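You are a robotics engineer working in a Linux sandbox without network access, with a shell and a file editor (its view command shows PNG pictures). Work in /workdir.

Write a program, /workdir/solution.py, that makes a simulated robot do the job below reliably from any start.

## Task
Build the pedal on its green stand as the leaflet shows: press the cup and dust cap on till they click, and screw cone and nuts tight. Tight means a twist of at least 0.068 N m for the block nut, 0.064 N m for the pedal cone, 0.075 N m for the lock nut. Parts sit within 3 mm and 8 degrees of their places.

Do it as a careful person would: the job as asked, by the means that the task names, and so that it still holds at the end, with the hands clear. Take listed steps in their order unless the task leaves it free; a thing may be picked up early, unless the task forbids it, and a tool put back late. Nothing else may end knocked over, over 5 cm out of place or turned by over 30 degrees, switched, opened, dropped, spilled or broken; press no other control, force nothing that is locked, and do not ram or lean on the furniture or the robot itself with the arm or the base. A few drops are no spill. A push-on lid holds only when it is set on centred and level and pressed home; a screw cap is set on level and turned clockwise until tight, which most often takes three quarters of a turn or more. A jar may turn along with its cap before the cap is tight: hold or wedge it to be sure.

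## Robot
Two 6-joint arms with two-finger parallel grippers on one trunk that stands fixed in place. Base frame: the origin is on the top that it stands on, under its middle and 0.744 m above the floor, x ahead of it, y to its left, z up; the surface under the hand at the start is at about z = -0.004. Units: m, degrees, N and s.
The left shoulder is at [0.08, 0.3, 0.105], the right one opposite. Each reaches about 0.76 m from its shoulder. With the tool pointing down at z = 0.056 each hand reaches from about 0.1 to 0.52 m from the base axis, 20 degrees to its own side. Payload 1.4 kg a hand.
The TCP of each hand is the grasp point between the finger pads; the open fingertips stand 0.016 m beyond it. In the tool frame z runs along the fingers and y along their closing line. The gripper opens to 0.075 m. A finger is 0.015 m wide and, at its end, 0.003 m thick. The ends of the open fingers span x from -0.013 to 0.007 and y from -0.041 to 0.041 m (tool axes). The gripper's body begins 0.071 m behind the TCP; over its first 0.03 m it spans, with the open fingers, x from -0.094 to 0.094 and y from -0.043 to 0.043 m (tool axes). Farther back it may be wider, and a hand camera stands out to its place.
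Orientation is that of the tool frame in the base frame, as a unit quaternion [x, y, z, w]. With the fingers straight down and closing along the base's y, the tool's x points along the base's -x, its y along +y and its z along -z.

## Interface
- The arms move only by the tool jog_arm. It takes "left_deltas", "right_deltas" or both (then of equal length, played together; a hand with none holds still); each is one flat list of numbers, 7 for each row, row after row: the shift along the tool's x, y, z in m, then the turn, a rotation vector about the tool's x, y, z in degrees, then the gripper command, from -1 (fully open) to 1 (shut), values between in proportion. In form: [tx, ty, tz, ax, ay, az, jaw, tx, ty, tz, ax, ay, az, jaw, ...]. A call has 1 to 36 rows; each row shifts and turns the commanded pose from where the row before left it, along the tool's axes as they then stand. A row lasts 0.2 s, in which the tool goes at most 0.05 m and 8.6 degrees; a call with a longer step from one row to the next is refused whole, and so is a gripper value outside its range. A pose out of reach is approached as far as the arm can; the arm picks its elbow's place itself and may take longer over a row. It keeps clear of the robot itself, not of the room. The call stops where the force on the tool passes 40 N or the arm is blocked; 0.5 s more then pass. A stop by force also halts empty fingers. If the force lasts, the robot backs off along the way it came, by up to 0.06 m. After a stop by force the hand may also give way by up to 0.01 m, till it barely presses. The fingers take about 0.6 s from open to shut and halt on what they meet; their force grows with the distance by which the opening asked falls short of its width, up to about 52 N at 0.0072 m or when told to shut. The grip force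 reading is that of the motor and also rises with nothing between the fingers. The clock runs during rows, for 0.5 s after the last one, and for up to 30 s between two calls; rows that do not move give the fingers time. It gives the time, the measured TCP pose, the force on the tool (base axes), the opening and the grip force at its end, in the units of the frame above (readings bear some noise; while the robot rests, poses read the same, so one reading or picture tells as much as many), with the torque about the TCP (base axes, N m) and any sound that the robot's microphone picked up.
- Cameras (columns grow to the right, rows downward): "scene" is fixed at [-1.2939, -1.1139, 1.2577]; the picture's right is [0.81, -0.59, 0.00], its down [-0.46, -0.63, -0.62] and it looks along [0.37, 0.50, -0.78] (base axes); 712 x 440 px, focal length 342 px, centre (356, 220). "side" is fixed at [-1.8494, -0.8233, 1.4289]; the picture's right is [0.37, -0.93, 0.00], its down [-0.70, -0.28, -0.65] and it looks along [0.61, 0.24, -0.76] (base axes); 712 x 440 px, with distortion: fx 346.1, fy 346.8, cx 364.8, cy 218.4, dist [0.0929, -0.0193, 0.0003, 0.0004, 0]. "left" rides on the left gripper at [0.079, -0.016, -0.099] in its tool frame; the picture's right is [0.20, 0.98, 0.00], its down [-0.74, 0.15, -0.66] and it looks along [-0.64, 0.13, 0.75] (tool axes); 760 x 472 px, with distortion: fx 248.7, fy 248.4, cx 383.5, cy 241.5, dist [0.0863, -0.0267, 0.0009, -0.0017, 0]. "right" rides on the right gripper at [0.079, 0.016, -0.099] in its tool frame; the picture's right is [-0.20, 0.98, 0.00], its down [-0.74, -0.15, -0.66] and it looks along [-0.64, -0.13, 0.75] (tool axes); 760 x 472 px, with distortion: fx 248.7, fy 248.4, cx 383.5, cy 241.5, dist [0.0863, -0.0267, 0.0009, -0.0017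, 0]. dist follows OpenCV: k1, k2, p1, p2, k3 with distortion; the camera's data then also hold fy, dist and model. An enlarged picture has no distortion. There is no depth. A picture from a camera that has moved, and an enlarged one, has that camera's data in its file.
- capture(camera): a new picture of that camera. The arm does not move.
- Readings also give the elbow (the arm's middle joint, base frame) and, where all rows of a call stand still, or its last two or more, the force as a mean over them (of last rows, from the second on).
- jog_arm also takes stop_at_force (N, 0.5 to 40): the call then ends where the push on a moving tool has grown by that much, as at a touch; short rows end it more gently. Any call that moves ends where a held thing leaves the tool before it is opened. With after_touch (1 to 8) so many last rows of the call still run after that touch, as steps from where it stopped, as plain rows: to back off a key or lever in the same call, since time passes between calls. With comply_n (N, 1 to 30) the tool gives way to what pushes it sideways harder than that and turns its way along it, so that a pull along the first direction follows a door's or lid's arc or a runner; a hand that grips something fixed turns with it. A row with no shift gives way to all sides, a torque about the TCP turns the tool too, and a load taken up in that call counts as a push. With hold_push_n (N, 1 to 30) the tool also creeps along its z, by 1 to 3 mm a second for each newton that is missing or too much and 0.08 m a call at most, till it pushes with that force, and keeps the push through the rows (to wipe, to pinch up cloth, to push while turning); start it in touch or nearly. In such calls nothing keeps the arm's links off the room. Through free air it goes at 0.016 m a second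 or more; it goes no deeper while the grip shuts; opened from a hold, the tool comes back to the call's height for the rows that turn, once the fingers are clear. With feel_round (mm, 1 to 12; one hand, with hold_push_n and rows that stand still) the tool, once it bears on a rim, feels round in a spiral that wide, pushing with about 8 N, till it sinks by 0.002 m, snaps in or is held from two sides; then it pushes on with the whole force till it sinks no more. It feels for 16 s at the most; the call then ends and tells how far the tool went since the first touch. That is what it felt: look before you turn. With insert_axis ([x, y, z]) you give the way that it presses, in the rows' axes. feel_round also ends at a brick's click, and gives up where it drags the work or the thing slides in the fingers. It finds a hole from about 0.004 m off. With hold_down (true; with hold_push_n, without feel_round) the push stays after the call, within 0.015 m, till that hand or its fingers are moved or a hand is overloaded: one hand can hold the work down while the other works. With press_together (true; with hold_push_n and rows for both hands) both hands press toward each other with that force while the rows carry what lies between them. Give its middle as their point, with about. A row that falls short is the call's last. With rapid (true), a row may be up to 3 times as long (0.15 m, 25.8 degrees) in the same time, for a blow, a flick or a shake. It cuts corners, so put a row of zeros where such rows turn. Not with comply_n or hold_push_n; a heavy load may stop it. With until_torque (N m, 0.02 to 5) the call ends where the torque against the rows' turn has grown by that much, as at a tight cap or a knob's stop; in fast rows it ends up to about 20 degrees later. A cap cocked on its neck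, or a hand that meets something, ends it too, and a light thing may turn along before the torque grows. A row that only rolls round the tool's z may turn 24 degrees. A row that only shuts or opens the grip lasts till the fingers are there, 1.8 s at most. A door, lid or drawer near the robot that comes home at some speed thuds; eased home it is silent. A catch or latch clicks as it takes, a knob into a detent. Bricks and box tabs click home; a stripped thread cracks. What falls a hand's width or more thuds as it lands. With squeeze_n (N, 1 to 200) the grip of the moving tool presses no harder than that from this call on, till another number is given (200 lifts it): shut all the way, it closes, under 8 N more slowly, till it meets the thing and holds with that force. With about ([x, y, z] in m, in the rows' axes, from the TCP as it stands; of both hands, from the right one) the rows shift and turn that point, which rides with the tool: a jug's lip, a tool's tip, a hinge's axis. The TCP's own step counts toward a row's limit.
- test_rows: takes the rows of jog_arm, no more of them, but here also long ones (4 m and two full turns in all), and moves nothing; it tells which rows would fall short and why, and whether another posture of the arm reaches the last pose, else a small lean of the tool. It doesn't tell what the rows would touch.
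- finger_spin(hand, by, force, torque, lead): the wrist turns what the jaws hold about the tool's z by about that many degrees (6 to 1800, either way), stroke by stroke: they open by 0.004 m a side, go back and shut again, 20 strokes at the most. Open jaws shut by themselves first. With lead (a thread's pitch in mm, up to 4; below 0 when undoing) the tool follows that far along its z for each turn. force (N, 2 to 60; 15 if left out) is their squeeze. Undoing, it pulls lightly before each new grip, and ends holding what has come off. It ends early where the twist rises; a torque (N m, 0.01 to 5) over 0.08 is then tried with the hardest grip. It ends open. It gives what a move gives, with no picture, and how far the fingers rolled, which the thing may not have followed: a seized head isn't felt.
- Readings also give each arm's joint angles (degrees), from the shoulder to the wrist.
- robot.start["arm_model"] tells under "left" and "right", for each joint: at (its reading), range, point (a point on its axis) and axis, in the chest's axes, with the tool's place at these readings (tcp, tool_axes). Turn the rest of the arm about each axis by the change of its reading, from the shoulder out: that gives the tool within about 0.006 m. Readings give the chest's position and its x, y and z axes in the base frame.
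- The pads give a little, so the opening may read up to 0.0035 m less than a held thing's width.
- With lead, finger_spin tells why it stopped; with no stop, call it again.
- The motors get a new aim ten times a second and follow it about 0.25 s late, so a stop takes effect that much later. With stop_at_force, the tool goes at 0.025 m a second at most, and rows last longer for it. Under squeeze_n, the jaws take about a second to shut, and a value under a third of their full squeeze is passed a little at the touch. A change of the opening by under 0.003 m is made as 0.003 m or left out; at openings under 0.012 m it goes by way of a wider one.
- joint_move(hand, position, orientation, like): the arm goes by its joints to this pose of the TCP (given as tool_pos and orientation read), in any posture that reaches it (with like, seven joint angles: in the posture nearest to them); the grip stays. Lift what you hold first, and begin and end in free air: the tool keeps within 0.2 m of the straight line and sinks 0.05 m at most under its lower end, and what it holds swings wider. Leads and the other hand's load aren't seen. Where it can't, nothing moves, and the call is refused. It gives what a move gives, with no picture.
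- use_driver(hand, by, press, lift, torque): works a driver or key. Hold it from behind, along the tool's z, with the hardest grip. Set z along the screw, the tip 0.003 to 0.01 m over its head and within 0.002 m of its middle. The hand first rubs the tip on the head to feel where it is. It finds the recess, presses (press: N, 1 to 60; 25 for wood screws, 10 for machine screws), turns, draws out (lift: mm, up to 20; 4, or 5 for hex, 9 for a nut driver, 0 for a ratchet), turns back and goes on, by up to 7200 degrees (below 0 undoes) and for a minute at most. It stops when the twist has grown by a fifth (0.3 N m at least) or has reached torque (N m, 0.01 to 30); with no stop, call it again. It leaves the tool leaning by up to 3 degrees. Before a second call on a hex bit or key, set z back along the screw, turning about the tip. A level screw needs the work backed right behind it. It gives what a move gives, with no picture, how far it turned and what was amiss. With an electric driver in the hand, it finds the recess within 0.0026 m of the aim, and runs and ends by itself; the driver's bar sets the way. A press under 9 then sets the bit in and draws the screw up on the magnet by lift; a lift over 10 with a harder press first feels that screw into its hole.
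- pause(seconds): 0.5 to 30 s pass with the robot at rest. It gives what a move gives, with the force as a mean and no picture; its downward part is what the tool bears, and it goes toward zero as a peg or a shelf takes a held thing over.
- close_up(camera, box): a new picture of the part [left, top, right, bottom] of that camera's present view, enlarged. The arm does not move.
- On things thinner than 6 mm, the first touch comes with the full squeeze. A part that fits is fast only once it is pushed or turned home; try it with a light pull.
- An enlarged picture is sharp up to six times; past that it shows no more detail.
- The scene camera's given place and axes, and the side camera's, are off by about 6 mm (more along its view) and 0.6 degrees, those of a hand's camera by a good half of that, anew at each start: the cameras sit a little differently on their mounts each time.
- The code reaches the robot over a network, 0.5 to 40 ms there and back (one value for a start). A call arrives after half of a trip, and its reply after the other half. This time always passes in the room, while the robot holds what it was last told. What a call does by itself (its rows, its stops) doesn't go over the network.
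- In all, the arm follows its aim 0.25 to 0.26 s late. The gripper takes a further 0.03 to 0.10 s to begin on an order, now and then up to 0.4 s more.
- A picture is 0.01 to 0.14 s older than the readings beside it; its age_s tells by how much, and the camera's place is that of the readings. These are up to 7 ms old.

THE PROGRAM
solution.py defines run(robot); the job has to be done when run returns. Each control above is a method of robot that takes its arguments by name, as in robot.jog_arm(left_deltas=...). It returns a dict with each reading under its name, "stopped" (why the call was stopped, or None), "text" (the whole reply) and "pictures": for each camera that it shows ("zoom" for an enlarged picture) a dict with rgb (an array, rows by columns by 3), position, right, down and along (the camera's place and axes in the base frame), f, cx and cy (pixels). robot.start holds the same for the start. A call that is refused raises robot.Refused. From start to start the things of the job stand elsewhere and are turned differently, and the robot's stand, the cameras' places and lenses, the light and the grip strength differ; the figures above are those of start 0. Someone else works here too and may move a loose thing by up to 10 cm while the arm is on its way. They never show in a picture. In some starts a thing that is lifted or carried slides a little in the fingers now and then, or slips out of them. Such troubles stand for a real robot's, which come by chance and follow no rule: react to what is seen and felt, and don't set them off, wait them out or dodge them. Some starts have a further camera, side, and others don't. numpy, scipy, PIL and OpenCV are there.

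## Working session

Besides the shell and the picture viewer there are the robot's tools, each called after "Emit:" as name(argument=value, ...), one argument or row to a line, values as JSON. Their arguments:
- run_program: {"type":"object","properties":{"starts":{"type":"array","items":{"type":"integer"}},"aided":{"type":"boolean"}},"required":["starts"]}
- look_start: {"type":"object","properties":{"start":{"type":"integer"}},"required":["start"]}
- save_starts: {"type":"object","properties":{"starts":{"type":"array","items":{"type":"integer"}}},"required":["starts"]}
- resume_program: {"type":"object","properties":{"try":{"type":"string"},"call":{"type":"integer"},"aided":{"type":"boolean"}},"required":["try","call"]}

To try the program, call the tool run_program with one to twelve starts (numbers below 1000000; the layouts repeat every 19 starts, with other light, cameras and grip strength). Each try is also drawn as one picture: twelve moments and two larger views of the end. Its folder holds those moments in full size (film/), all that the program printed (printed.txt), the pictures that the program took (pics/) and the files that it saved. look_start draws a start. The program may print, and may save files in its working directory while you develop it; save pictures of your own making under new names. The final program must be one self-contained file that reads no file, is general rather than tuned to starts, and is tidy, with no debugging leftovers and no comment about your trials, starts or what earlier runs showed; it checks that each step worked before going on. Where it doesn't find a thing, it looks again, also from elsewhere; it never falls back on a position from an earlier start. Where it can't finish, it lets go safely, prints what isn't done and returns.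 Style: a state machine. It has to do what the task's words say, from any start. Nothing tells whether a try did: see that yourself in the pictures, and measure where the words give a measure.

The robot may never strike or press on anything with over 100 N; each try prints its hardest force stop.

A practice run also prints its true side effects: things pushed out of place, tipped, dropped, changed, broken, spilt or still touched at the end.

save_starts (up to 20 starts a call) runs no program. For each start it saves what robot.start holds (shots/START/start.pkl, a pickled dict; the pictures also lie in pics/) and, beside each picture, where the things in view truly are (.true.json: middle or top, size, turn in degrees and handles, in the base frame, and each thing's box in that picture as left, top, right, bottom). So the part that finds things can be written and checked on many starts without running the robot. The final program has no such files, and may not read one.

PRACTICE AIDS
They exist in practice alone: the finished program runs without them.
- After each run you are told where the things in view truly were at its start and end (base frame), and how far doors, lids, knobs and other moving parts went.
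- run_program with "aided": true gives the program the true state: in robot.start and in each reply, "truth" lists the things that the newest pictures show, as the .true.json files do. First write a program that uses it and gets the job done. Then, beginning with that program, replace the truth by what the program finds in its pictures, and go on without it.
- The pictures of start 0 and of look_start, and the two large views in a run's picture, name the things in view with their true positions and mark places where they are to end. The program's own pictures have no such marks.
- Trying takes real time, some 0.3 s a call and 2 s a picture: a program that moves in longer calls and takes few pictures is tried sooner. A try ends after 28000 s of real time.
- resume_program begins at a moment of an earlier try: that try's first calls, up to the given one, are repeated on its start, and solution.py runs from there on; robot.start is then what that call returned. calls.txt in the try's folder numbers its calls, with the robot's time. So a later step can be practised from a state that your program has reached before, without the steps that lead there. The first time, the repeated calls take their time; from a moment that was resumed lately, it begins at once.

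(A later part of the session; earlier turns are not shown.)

```bash
cd /workdir/dev; cat ov.py | head -40; ./sc 024_start30 | sed -n '/FIX block nut/,/NEXT_STEP/p' | grep -v 'RECOVER\|DECIDE\|CHECK' | head -64 | cut -c1-130; ./sc 024_start37 | sed -n '/FIX cone/,/NEXT_STEP/p' | grep -v 'RECOVER\|DECIDE\|CHECK' | tail -34 | head -16| cut -c1-130
```

```text
"""overlay: ov.py run n n [run n ..] [-raw] [-cCOLS] [-sSCALE]"""
from common import *
KINDS={s.kind.name:s.kind for s in STEPS}
def overlay(e,raw=False,hands=True):
    v=view(e); im=v.rgb.copy()
    if '-g' in sys.argv: im=(255*(im/255.)**.5).astype(np.uint8)
    if raw: return im
    im=draw(v,[(STAND,HERE)],im,(0,255,255))
    for name,F,held in e['parts']:
        if F is not None: im=draw(v,[(KINDS[name].shape,F)],im,(255,0,0) if held else (255,0,255))
    if hands:
        v.blockers=[]
        for hand,w,mount,pts in e['arms']:
            im=draw(v,[(s,hand@pose(EY*k*w/2)) for k,s in FINGERS.items()],im,(255,255,0))
    return im
if __name__=='__main__':
    a=sys.argv[1:]; raw='-raw' in a; cols=2; sc=1; ims=[]
    for x in a:
        if x.startswith('-c'): cols=int(x[2:])
        if x.startswith('-s'): sc=float(x[2:])
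    for x in a:
        if x[0]=='-': continue
        if not x.isdigit(): run=x; V={e['n']:e for e in views(x)}; continue
        n=int(x); n=min(k for k in V if k>=n)
        im=np.ascontiguousarray(overlay(V[n],raw)[::-1,::-1]); im=cv2.resize(im,(int(760*sc),int(472*sc)),interpolation=cv2.INTER_AREA); cv2.putText(im,'%s %d %s'%(run.split('start')[-1],n,V[n]['side'][0]),(4,16),0,.55,(255,60,60),2); ims.append(im)
    while len(ims)%cols: ims.append(0*ims[0])
    cv2.imwrite('/workdir/pics/m.png',np.vstack([np.hstack(ims[i:i+cols]) for i in range(0,len(ims),cols)])[:,:,::-1])
[674 841s 1459w 138c p204] == FIX block nut
  turning left lean 14.000000000000027 175.06209028945568 115.0
z143.1 y-41 | 175 w9.9 g12 : 9.5/11/10 9.5/11/8 9.5/11/9 9.5/11/7 9.5/11/11 9.5/11/11
z142.5 y-30 | 175 w9.5 g13 : 9.5/13/10
z142.6 y-30 | 175 w9.1 g22 : 9.1/22/12
z142.1 y-29 | 175 w9.5 g15 : 9.5/15/14
z141.7 y-28 | 175 w9.5 g11 : 9.5/12/10
z141.3 y-29 | 175 w9.5 g11 : 9.5/10/8
z141.0 y-30 | 175 w17.1 g11 :
[760 977s 1908w 145c p217] == FIX block nut
  turning left lean 14.000000000000027 175.05321567311998 115.0
[773 997s 1928w 147c p219] == FIX block nut
  turning left lean 14.000000000000027 175.05321567311998 115.0
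z140.9 y-29 | 175 w9.1 g26 : 9.1/26/9 9.1/26/9 9.1/26/8 9.1/26/10 9.1/25/10 9.1/25/10
z140.7 y-29 | 175 w9.1 g25 : 9.1/24/9
z140.4 y-30 | 175 w9.1 g26 : 9.1/25/11
z140.1 y-29 | 175 w9.5 g15 : 9.5/14/7
z139.8 y-28 | 175 w9.9 g7 : 9.9/7/11
z139.5 y-30 | 175 w9.9 g8 : 9.9/7/5
z139.1 y-28 | 175 w17.5 g9 :
[854 1124s 2386w 154c p232] == FIX block nut
  turning left lean 14.000000000000027 179.99958297897103 119.99999999999999
[863 1139s 2401w 156c p233] == FIX block nut
  turning left lean 14.000000000000027 179.99958297897103 119.99999999999999
z139.6 y-26 | 180 w9.1 g29 : 9.1/30/6 9.1/29/11 9.1/29/12 9.1/29/11 9.1/30/12 9.1/29/8
z139.2 y-26 | 180 w9.5 g16 : 9.5/12/10
z139.0 y-26 | 180 w9.5 g14 : 9.5/13/5
z138.8 y-26 | 180 w9.1 g23 : 9.1/23/13 9.1/23/10 9.1/23/8 9.1/23/13 9.1/23/5 9.1/23/12
z138.9 y-27 | 180 w9.1 g27 : 9.1/27/9 9.1/27/9 9.1/26/9 9.1/27/11 9.1/27/7 9.1/27/8
z138.8 y-27 | 180 w9.1 g30 : 9.1/30/8 9.1/30/11 9.1/30/8 9.1/30/10 9.1/30/9 9.1/30/10
z139.0 y-29 | 128 w0.0 g18 :
[959 1286s 2909w 166c p250] == FIX block nut
  turning left lean 14.000000000000027 175.0804131331007 115.0
z138.6 y-28 | 123 w9.1 g36 : 9.1/36/10 9.1/35/12 9.1/36/12
z137.9 y-30 | 137 w10.3 g28 : 9.1/23/10 9.1/23/10 9.1/23/9 9.1/23/12
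z137.9 y-28 | 121 w9.1 g31 : 9.1/32/7 9.1/31/11 9.1/31/14
[1034 1384s 3198w 173c p267] == FIX block nut
  turning left lean 14.000000000000027 180.040080368796 115.0
z137.9 y-20 | 131 w9.1 g23 : 9.5/25/19
  !! 1070 jog_arm {'stopped': 'stopped in row 4 (left hand): the held thing left the tool; the commanded pose is now the measured 
[1076 1433s 3333w 177c p275] == FIX block nut
  turning left lean 14.000000000000027 180.0176864035978 119.99999999999999
z138.2 y-21 | 128 w9.1 g27 : 10.3/29/19 10.3/27/7 9.9/25/23
z138.2 y-19 | 130 w9.1 g29 : 9.5/30/22
[1131 1515s 3571w 187c p288] == NEXT_STEP block nut
[1229 1618s 3739w 203c p318] == FIX block nut
  turning left lean 21.0 180.56344980817764 144.99999999999997
z143.0 y-44 | 181 w10.3 g11 : 9.9/8/8 9.9/9/12 9.9/8/5 9.9/8/8 9.9/8/9 9.9/8/10 9.9/8/8
z142.7 y-54 | 181 w10.6 g12 : 9.5/10/10
z142.5 y-55 | 181 w10.6 g23 : 10.3/22/6
z142.2 y-77 | 181 w9.5 g20 : 9.5/20/12
z141.8 y-53 | 181 w10.6 g20 : 10.3/19/7
z141.5 y-72 | 181 w10.3 g18 : 9.9/8/7
z141.1 y-53 | 181 w10.6 g13 : 9.9/8/9
z140.7 y-54 | 181 w11.0 g8 : 9.1/23/11
z140.1 y-53 | 181 w9.5 g14 : 9.5/14/9
z139.8 y-53 | 181 w17.1 g9 :
[1318 1797s 4231w 213c p334] == FIX block nut
  turning left lean 21.0 175.51474874838416 140.0
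z140.2 y-54 | 176 w10.6 g11 : 9.1/28/10 9.1/29/13 9.1/29/12 9.1/29/14 9.1/29/11 9.1/29/11 9.1/29/8
z139.6 y-52 | 176 w9.5 g16 : 9.1/16/7
z139.3 y-56 | 176 w10.6 g18 : 9.5/12/9
z138.9 y-58 | 176 w10.6 g12 : 9.5/10/7
z138.3 y-55 | 154 w9.1 g29 : 9.1/28/8 9.1/29/12 9.1/29/11 9.1/29/9 9.1/29/10 9.1/29/11
z147.8 y41 | 113 w15.5 g14 : 15.2/13/12
z147.4 y40 | 113 w15.2 g12 : 15.0/12/6
z147.1 y38 | 113 w15.5 g11 : 15.2/10/10
z146.7 y39 | 113 w15.5 g12 : 15.5/12/8
z146.4 y39 | 113 w15.2 g11 : 15.2/10/9
z146.1 y38 | 113 w15.5 g13 : 15.0/11/5
z145.7 y38 | 113 w15.5 g12 : 15.5/12/9
z145.4 y39 | 70 w13.2 g23 : 13.2/23/10 13.2/24/10 13.2/24/11 13.2/23/9
z145.2 y23 | 113 w13.2 g23 : 13.2/23/11 13.2/23/9 13.2/22/14 13.2/22/13 13.2/23/14 13.2/23/12
z144.9 y23 | 113 w13.2 g22 : 13.2/23/10 13.2/22/12 13.2/22/16 13.2/22/21
z144.6 y5 | 94 w17.0 g26 :
[1751 2459s 6275w 293c p431] == FIX cone
  turning left lean 28.000000000000007 117.63903814318887 130.0
z144.6 y5 | 94 w16.8 g26 :
[1784 2508s 6430w 300c p440] == FIX cone
  turning left lean 28.000000000000007 117.63194416997563 125.00000000000001
```

```bash
cd /workdir/dev; python3 ov.py 024_start30 214 215 216 024_start37 428 429 448 024_start19 257 355 603 -s0.62 -c3
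```

```text
(no output)
```

View /workdir/pics/m.png

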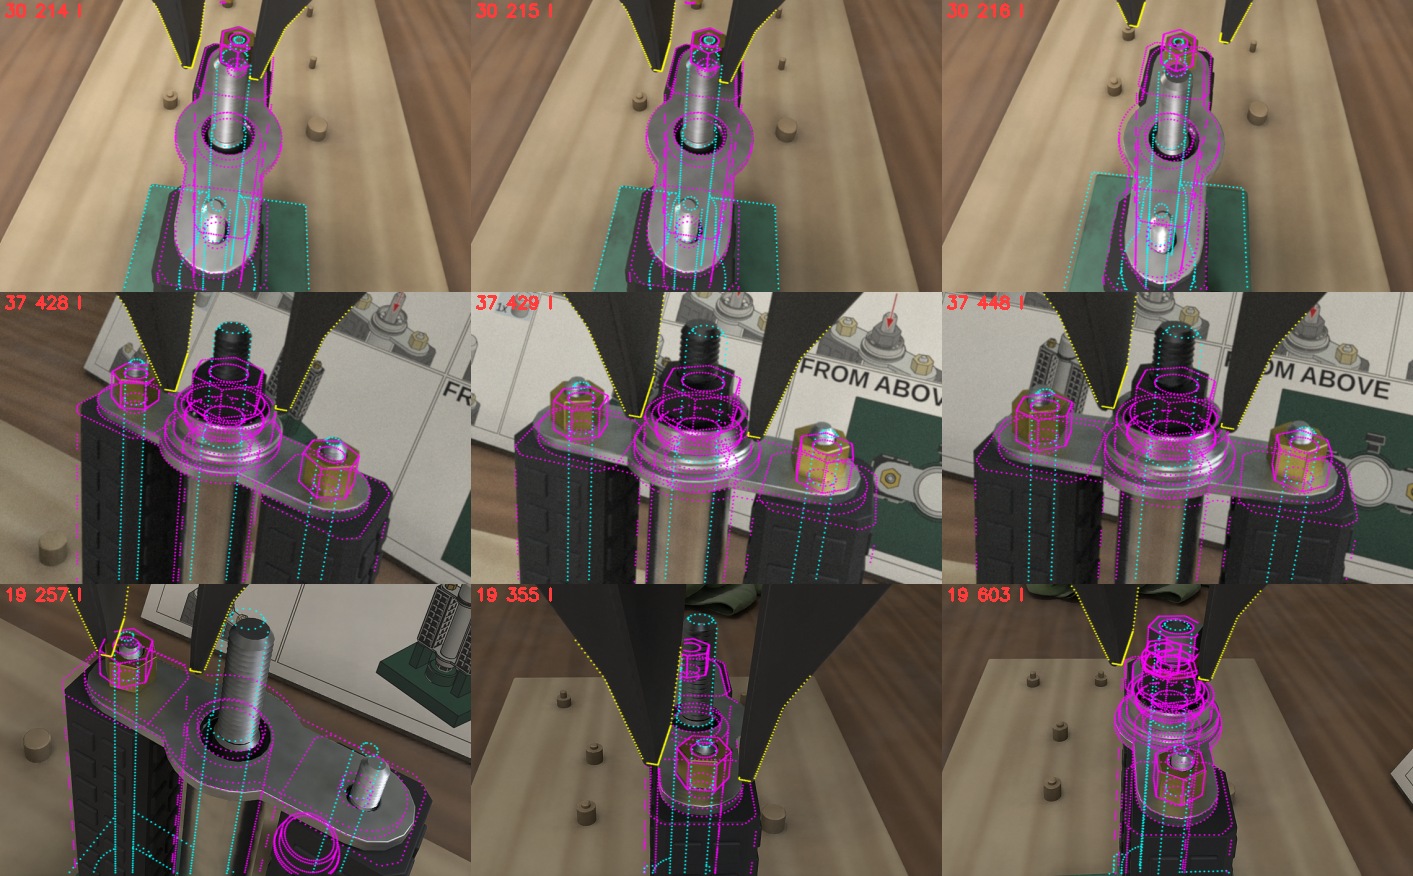

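```bash
cd /workdir; wc -l src/*; cat src/0_head.py src/c_kit.py
```

```text
     7 src/0_head.py
   112 src/a_geom.py
   217 src/b_shape.py
   259 src/c_kit.py
   190 src/d_view.py
   106 src/e_kin.py
   269 src/f_arm.py
    94 src/g_find.py
   251 src/h_cell.py
   150 src/i_gauge.py
   299 src/j_plan.py
   265 src/k_skill.py
   139 src/l_fix.py
   198 src/m_search.py
   177 src/n_job.py
  2733 total
"""Builds a rubber-block pedal on its stand with two soft arms.

Both arms first calibrate themselves against the stand with their hand cameras. Every part is then found by fitting
its outline to close pictures, picked up, regripped if need be, and threaded on while the other hand's camera watches
from aside. Nuts are screwed in strokes about their axis until the twist is felt, and push fits are pressed until they
click. The class Job at the end is the state machine that strings these skills together.
"""
from b_shape import *


# ---------------------------------------------------------------- the robot's and the kit's bodies

def finger_shape(side):
    """One finger in the hand's axes, with its pad in the plane y = 0."""
    shape = Shape(1).line((-4.3, 0, 16), (-37.9, 0.27 * side, -21))
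    shape.line((6.5, 3.15 * side, 15), (7.2, 7.6 * side, -11.3)).line((7.2, 7.6 * side, -11.3), (7.4, 11.5 * side, -21))
    shape.step = 0.3
    shape.line((6.5, 0, 16), (-4.3, 0, 16)).line((6.5, 0, 16), (6.5, 2.5 * side, 16))
    sections = [(16, -4.3, 6.5, 3.0), (-11.3, -29.1, 7.2, 7.6), (-21, -37.9, 7.4, 11.5), (-56, -72, 8, 28), (-71, -88, 8, 8)]
    for pair in zip(sections, sections[1:]):
        shape.solid([(x, y * side, z) for z, far, near, thick in pair for x in (far, near) for y in (0, thick)])
    return shape


def box_shape(x, y, z):
    return Shape(10).solid(list(itertools.product(x, y, z)))


def add_plate(shape, low, high):
    """The outline that both plates of the pedal have."""
    neck = np.arcsin(9.45 / 14)
    for z, side in itertools.product((low, high), (-1, 1)):
        shape.ring(9, z, 26 * side, -side * np.pi / 2, np.pi)
        shape.ring(14, z, 0, neck + (side < 0) * np.pi, np.pi - 2 * neck)
        for y in (-1, 1):
            shape.line((14 * side * np.cos(neck), 9.45 * y, z), (26 * side, 9 * y, z))
    shape.solid([(*p, z) for p in stadium(26, 9) for z in (low, high)])
    return shape.lathe([(14, low), (14, high)], smooth=(0, 1))


def stand_shape():
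    shape = Shape(2).prism(rectangle(54.7, 39.7), 2.5, 18.6).lathe([(16, 18.6), (16, 34.1)])
    for side in (-1, 1):
        shape.prism(rectangle(4.9, 11.7, 29 * side), 18.6, 52.6)
    shape.step = 1.2
    for side in (-1, 1):
        shape.lathe([(2.5, 55.5), (2.5, 137.6), (2.5, 146.75), (1.45, 148)], 26 * side, smooth=(2,))
    shape.lathe([(4.5, 65), (4.5, 138), (3.9, 139), (3.9, 163.5), (2.9, 165)], smooth=(0, 2, 3))
    return add_plate(shape, 53, 55.5)


def leaflet_shape():
    (front, low), (back, high) = LEAFLET_SHEET
    shape = Shape(10).solid([(x, y, z) for x in (-210, 210) for y, z in ((front, low), (97, 0), (97, high), (back, high))])
    for x, y, z in ((-210, front, low), (210, back, high)):
        shape.line((x, front, low), (x, back, high)).line((-210, y, z), (210, y, z))
    return shape


FINGERS = {side: finger_shape(side) for side in (-1, 1)}
PAD = np.array([1.1, 0, 10.6]) * MM
TIP_CORNERS = np.array([(-4.3, 0, 16), (6.5, 0, 16)]) * MM
PALM = box_shape((-94, 8), (-45, 45), (-100, -71)).lathe([(38, -195), (38, -100)], -44)
CAMERA_CASE = box_shape((-22, 22), (-22, 50), (-26, -1))
LINK_RADII = (45, 42, 38)
POLE = Shape(10).lathe([(60, -10), (60, 30)]).lathe([(25, 30), (25, 700)])
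STAND = stand_shape()
BOARD_HALF = np.array([280, 110]) * MM
TABLE_LEVEL = -12 * MM
BOARD = Shape(8).prism(rectangle(*BOARD_HALF / MM), TABLE_LEVEL / MM, 0)
PEG = Shape(10).lathe([(4, 0), (4, 16)])
HERE = np.eye(4)
LEAFLET_SHEET = np.array([(-95, 4), (76, 263)])
LEAFLET = leaflet_shape()
TABLE = box_shape((-700, 700), (-500, 400), (-60, -12))
WALL = box_shape((-700, 900), (390, 600), (0, 800))
CLUTTER = box_shape((-700, 700), (-500, 400), (-60, 85))


def block_shape():
    quarters = [rotation(EZ * k * np.pi / 2) for k in range(4)]
    shape = Shape(1).prism([(turn @ (11.13, y, 0))[:2] for turn in quarters for y in (-8.4, 8.4)], 0, 80, upright_edges=False)
    for turn in quarters[:2]:
        shape.solid([turn @ corner for corner in itertools.product((-11.9, 11.9), (-6.85, 6.85), (5, 75))])
    treads = (np.linspace(8, 72, 8)[:, None] + np.linspace(-2, 2, 5)).ravel()
    shape.ribs = [turn @ (x, y * side, 0) + np.outer(treads, EZ)
                  for turn in quarters for x, y in ((11.13, 8.4), (11.9, 6.85)) for side in (-1, 1)]
    return shape.ring(2.9, 0).ring(2.9, 80)


def plate_shape():
    shape = add_plate(Shape(1), 0.15, 2.35)
    for (radius, x), z in itertools.product([(2.9, -26), (6.85, 0), (2.9, 26)], (0.15, 2.35)):
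        shape.ring(radius, z, x)
    return shape


def nut_shape(flats, height, bore):
    return Shape(0.5).prism(hexagon(flats), 0, height).ring(bore, 0).ring(bore, height)


def cage_shape():
    shape = Shape(0.6).lathe([(8.83, 1.65), (8.83, 2.35)]).ring(4.5, 1.65).ring(4.5, 2.35)
    for k in range(11):
        shape.ball(6.8 * level(k * 2 * np.pi / 11) + 2 * EZ, 1.83)
    return shape


@dataclass(frozen=True)
class Band:
    """A place on a part where fingers can close. Sizes in mm, angles in degrees."""
    width: float
    turns: Sequence  # the turns about the part's axis at which they can
    lowest: float  # how far down the fingertips reach when they come from above
    highest: float  # and how far up when they come from below
    x: float = 0.0
    cost: float = 0.0  # how much less sure the hold is


@dataclass(frozen=True, eq=False)
class Kind:
    """A kind of part. Its frame lies in the middle of its underside as it is built in."""
    name: str
    shape: Shape
    folds: int  # how many turns about its axis look alike; 0 if all do
    reversible: bool
    rests: Sequence  # the tilts of its axis at which it can lie, in degrees
    bands: Sequence
    clarity: float  # the share of its edges that a picture of it usually shows
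    squeeze: float = 18.0

    @property
    def height(self):
        return self.shape.box[1][2]

    @property
    def thin(self):
        return self.height < 5 * MM

    @property
    def keyed(self):
        """Whether its turn about its axis matters on the pedal."""
        return self.folds in (2, 4)

    @property
    def swivels(self):
        """Whether it turns between the pads at the least touch."""
        return self.thin and not self.keyed

    def spins(self, spacing):
        """Turns about its axis, about spacing apart, that make it look different."""
        count = round(2 * np.pi / self.folds / spacing) if self.folds else 1
        return [pose(axes=rotation(EZ * 2 * np.pi * (k - count // 2) / max(count * self.folds, 1))) for k in range(count)]

    def attitudes(self, tilt, spacing):
        """Its frames at one tilt for all headings, with its middle over the origin and its lowest point at z = 0."""
        tilted = pose(axes=rotation(EY * tilt * DEG))
        if tilt % 180 == 0:
            frames = [spin @ tilted for spin in self.spins(spacing)]
        else:
            frames = [pose(axes=rotation(EZ * yaw)) @ tilted @ roll for roll in self.spins(45 * DEG)[::-1]
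                      for yaw in np.arange(0, np.pi * (2 - self.reversible), spacing)]
        return [shifted(frame, -np.r_[apply(frame, self.shape.middle)[:2], apply(frame, self.shape.corners)[:, 2].min()])
                for frame in frames]


ALL_ROUND, FOUR_FLATS, SIX_FLATS = range(0, 360, 15), range(0, 360, 90), range(30, 360, 60)
BARREL = Kind("barrel", Shape(1).lathe([(8.73, 0), (8.73, 80)]).ring(6.63, 0).ring(6.63, 80),
              0, True, (0, 90), [Band(17.5, ALL_ROUND, 55, 25)], 0.68, 30)
BLOCK = Kind("tread block", block_shape(), 4, True, (0, 90),
             [Band(23, FOUR_FLATS, 55, 25), Band(23, FOUR_FLATS, 68, 12, cost=0.5), Band(23, FOUR_FLATS, 60, 20, -5, 1),
              Band(27.6, range(45, 360, 90), 55, 25, cost=2)], 0.78, 35)
PLATE = Kind("end plate", plate_shape(), 2, True, (0,),
             [Band(18.4, (0, 180), -under, 2.5 + under, x, cost) for under, cost in ((5, 0), (-0.2, 3)) for x in (-21, 21)], 0.7)
NUT = Kind("block nut", nut_shape(10, 6.9, 2.76), 6, True, (0, 90),
           [Band(10, SIX_FLATS, -1, 8), Band(10, SIX_FLATS, 1, 6, cost=0.5)], 0.7)
CUP = Kind("cup", Shape(0.8).lathe([(6.4, 0), (6.4, 6), (13, 6), (13, 8)]).tube(9.77, 11.1, 8, 14).ring(4.9, 0),
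           0, False, (0, 180, 42, 108), [Band(22.2, ALL_ROUND, 8.8, None), Band(26, ALL_ROUND, None, 13, cost=0.5)], 0.58)
CAGE = Kind("ball cage", cage_shape(), 11, True, (0,),
            [Band(17.6, ALL_ROUND, -3.5, 7.5), Band(17.6, ALL_ROUND, 0.4, 3.6, cost=0.5)], 0.54)
CONE = Kind("cone", Shape(0.6).prism(hexagon(14), 2.6, 9.4).lathe([(5.5, 0), (8.55, 2.6)]).ring(4.23, 9.4).ring(4.23, 0),
            6, False, (0, 180, 103), [Band(14, SIX_FLATS, 3.2, None), Band(17, ALL_ROUND, None, 5, cost=0.5)], 0.6)
WASHER = Kind("washer", Shape(0.5).lathe([(8, 0.2), (8, 1.35)]).ring(4.22, 0.2).ring(4.22, 1.35),
              0, True, (0,), [Band(16, ALL_ROUND, -5, 6.5), Band(16, ALL_ROUND, 0.1, 1.5, cost=0.5)], 0.56)
LOCK_NUT = Kind("lock nut", nut_shape(12, 6.5, 4.18), 6, True, (0, 90),
                [Band(12, SIX_FLATS, 0.5, 6), Band(12, SIX_FLATS, 1.5, 5, cost=0.5)], 0.62)
CAP = Kind("dust cap", Shape(0.8).lathe([(13, 0), (13, 22), (10.65, 26)], smooth=(1,)).ring(11.9, 0),
           0, False, (0, 180, 90), [Band(26, ALL_ROUND, 8, 14)], 0.6, 25)


@dataclass(frozen=True, eq=False)
class Step:
    """One step of the leaflet. Lengths in mm."""
    kind: Kind
    x: float  # which of the two rods and the spindle takes the part
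    mouths: tuple  # the heights at which it has to find its way over or into something
    rest: float  # the height to which it slides
    seat: float  # the height at which it ends
    peg: tuple  # where the board has a peg for it
    fixing: str = None
    hold: Band = None  # where the fingers screw or press it
    floor: float = 0.0  # and how low their tips may come for that
    torque: float = 0.0

    def frame(self, height=None, yaw=0.0):
        return pose((self.x * MM, 0, self.seat * MM if height is None else height), rotation(EZ * yaw))

    def held_at(self, height, yaw):
        """The frame for the fingers to go by when the part is at this height."""
        return self.frame(max(height, (self.floor - self.hold.lowest) * MM), yaw)


STEPS = [Step(BARREL, 0, (165,), 55.5, 55.5, (-115, 50, 0)),
         Step(BLOCK, -26, (148,), 55.5, 55.5, (-235, 50, 0)),
         Step(BLOCK, 26, (148,), 55.5, 55.5, (-175, 50, 0)),
         Step(PLATE, 0, (165, 148), 135.5, 135.5, (-150, -45, 9)),
         Step(NUT, -26, (148,), 143, 138, (-240, -70, 6), "screw", Band(10, SIX_FLATS, -1, None), 139, 0.068),
         Step(NUT, 26, (148,), 143, 138, (-240, -20, 6), "screw", Band(10, SIX_FLATS, -1, None), 139, 0.068),
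         Step(CUP, 0, (165,), 134, 132, (110, 50, 4), "press", Band(22.2, ALL_ROUND, 9.2, None)),
         Step(CAGE, 0, (165,), 141, 141, (170, 50, 8)),
         Step(CONE, 0, (165,), 150.6, 144.7, (230, 50, 5), "screw", Band(14, SIX_FLATS, 2.8, None), 147.3, 0.064),
         Step(WASHER, 0, (165,), 154.6, 154.6, (110, -40, 9)),
         Step(LOCK_NUT, 0, (165,), 162, 156.5, (170, -40, 6), "screw", Band(12, SIX_FLATS, -1, None), 157.5, 0.075),
         Step(CAP, 0, (165, 146), 142.4, 140.2, (230, -40, 0), "press", Band(0, ALL_ROUND, 27, None))]


@dataclass(eq=False)
class Part:
    """A part, with its pose on the board or, while an arm holds it, in that hand."""
    kind: Kind
    frame: np.ndarray = None
    doubt: np.ndarray = None
    holder: object = None
    band: Band = None
    step: Step = None
    last_seen: np.ndarray = None
    clarity: dict = field(default_factory=dict)  # how well it has last shown in the hand, for each arm's camera

    @property
    def shape(self):
        return self.kind.shape

    @property
    def place(self):
        return self.holder.hand @ self.frame if self.holder else self.frame

    def pass_to(self, holder, frame):
        if self.holder:
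            self.holder.part = None
        if holder:
            holder.part = self
        self.holder, self.frame, self.step, self.clarity = holder, frame, None, {}

    def build_in(self, step, height, yaw):
        self.pass_to(None, step.frame(height, yaw))
        self.step = step

    def lose(self):
        self.last_seen = self.place[:3, 3]
        self.pass_to(None, None)


def resting_doubt(kind, frame, shift):
    """The doubt about a part that lies on something."""
    carry, lean = lever(-frame[:3, :3] @ kind.shape.middle), 1 if abs(frame[2, 2]) > 0.95 else 4
    return carry @ spread(np.array([shift, shift, 2.5 * MM]), np.array([lean, lean, 6]) * DEG) @ carry.T
```

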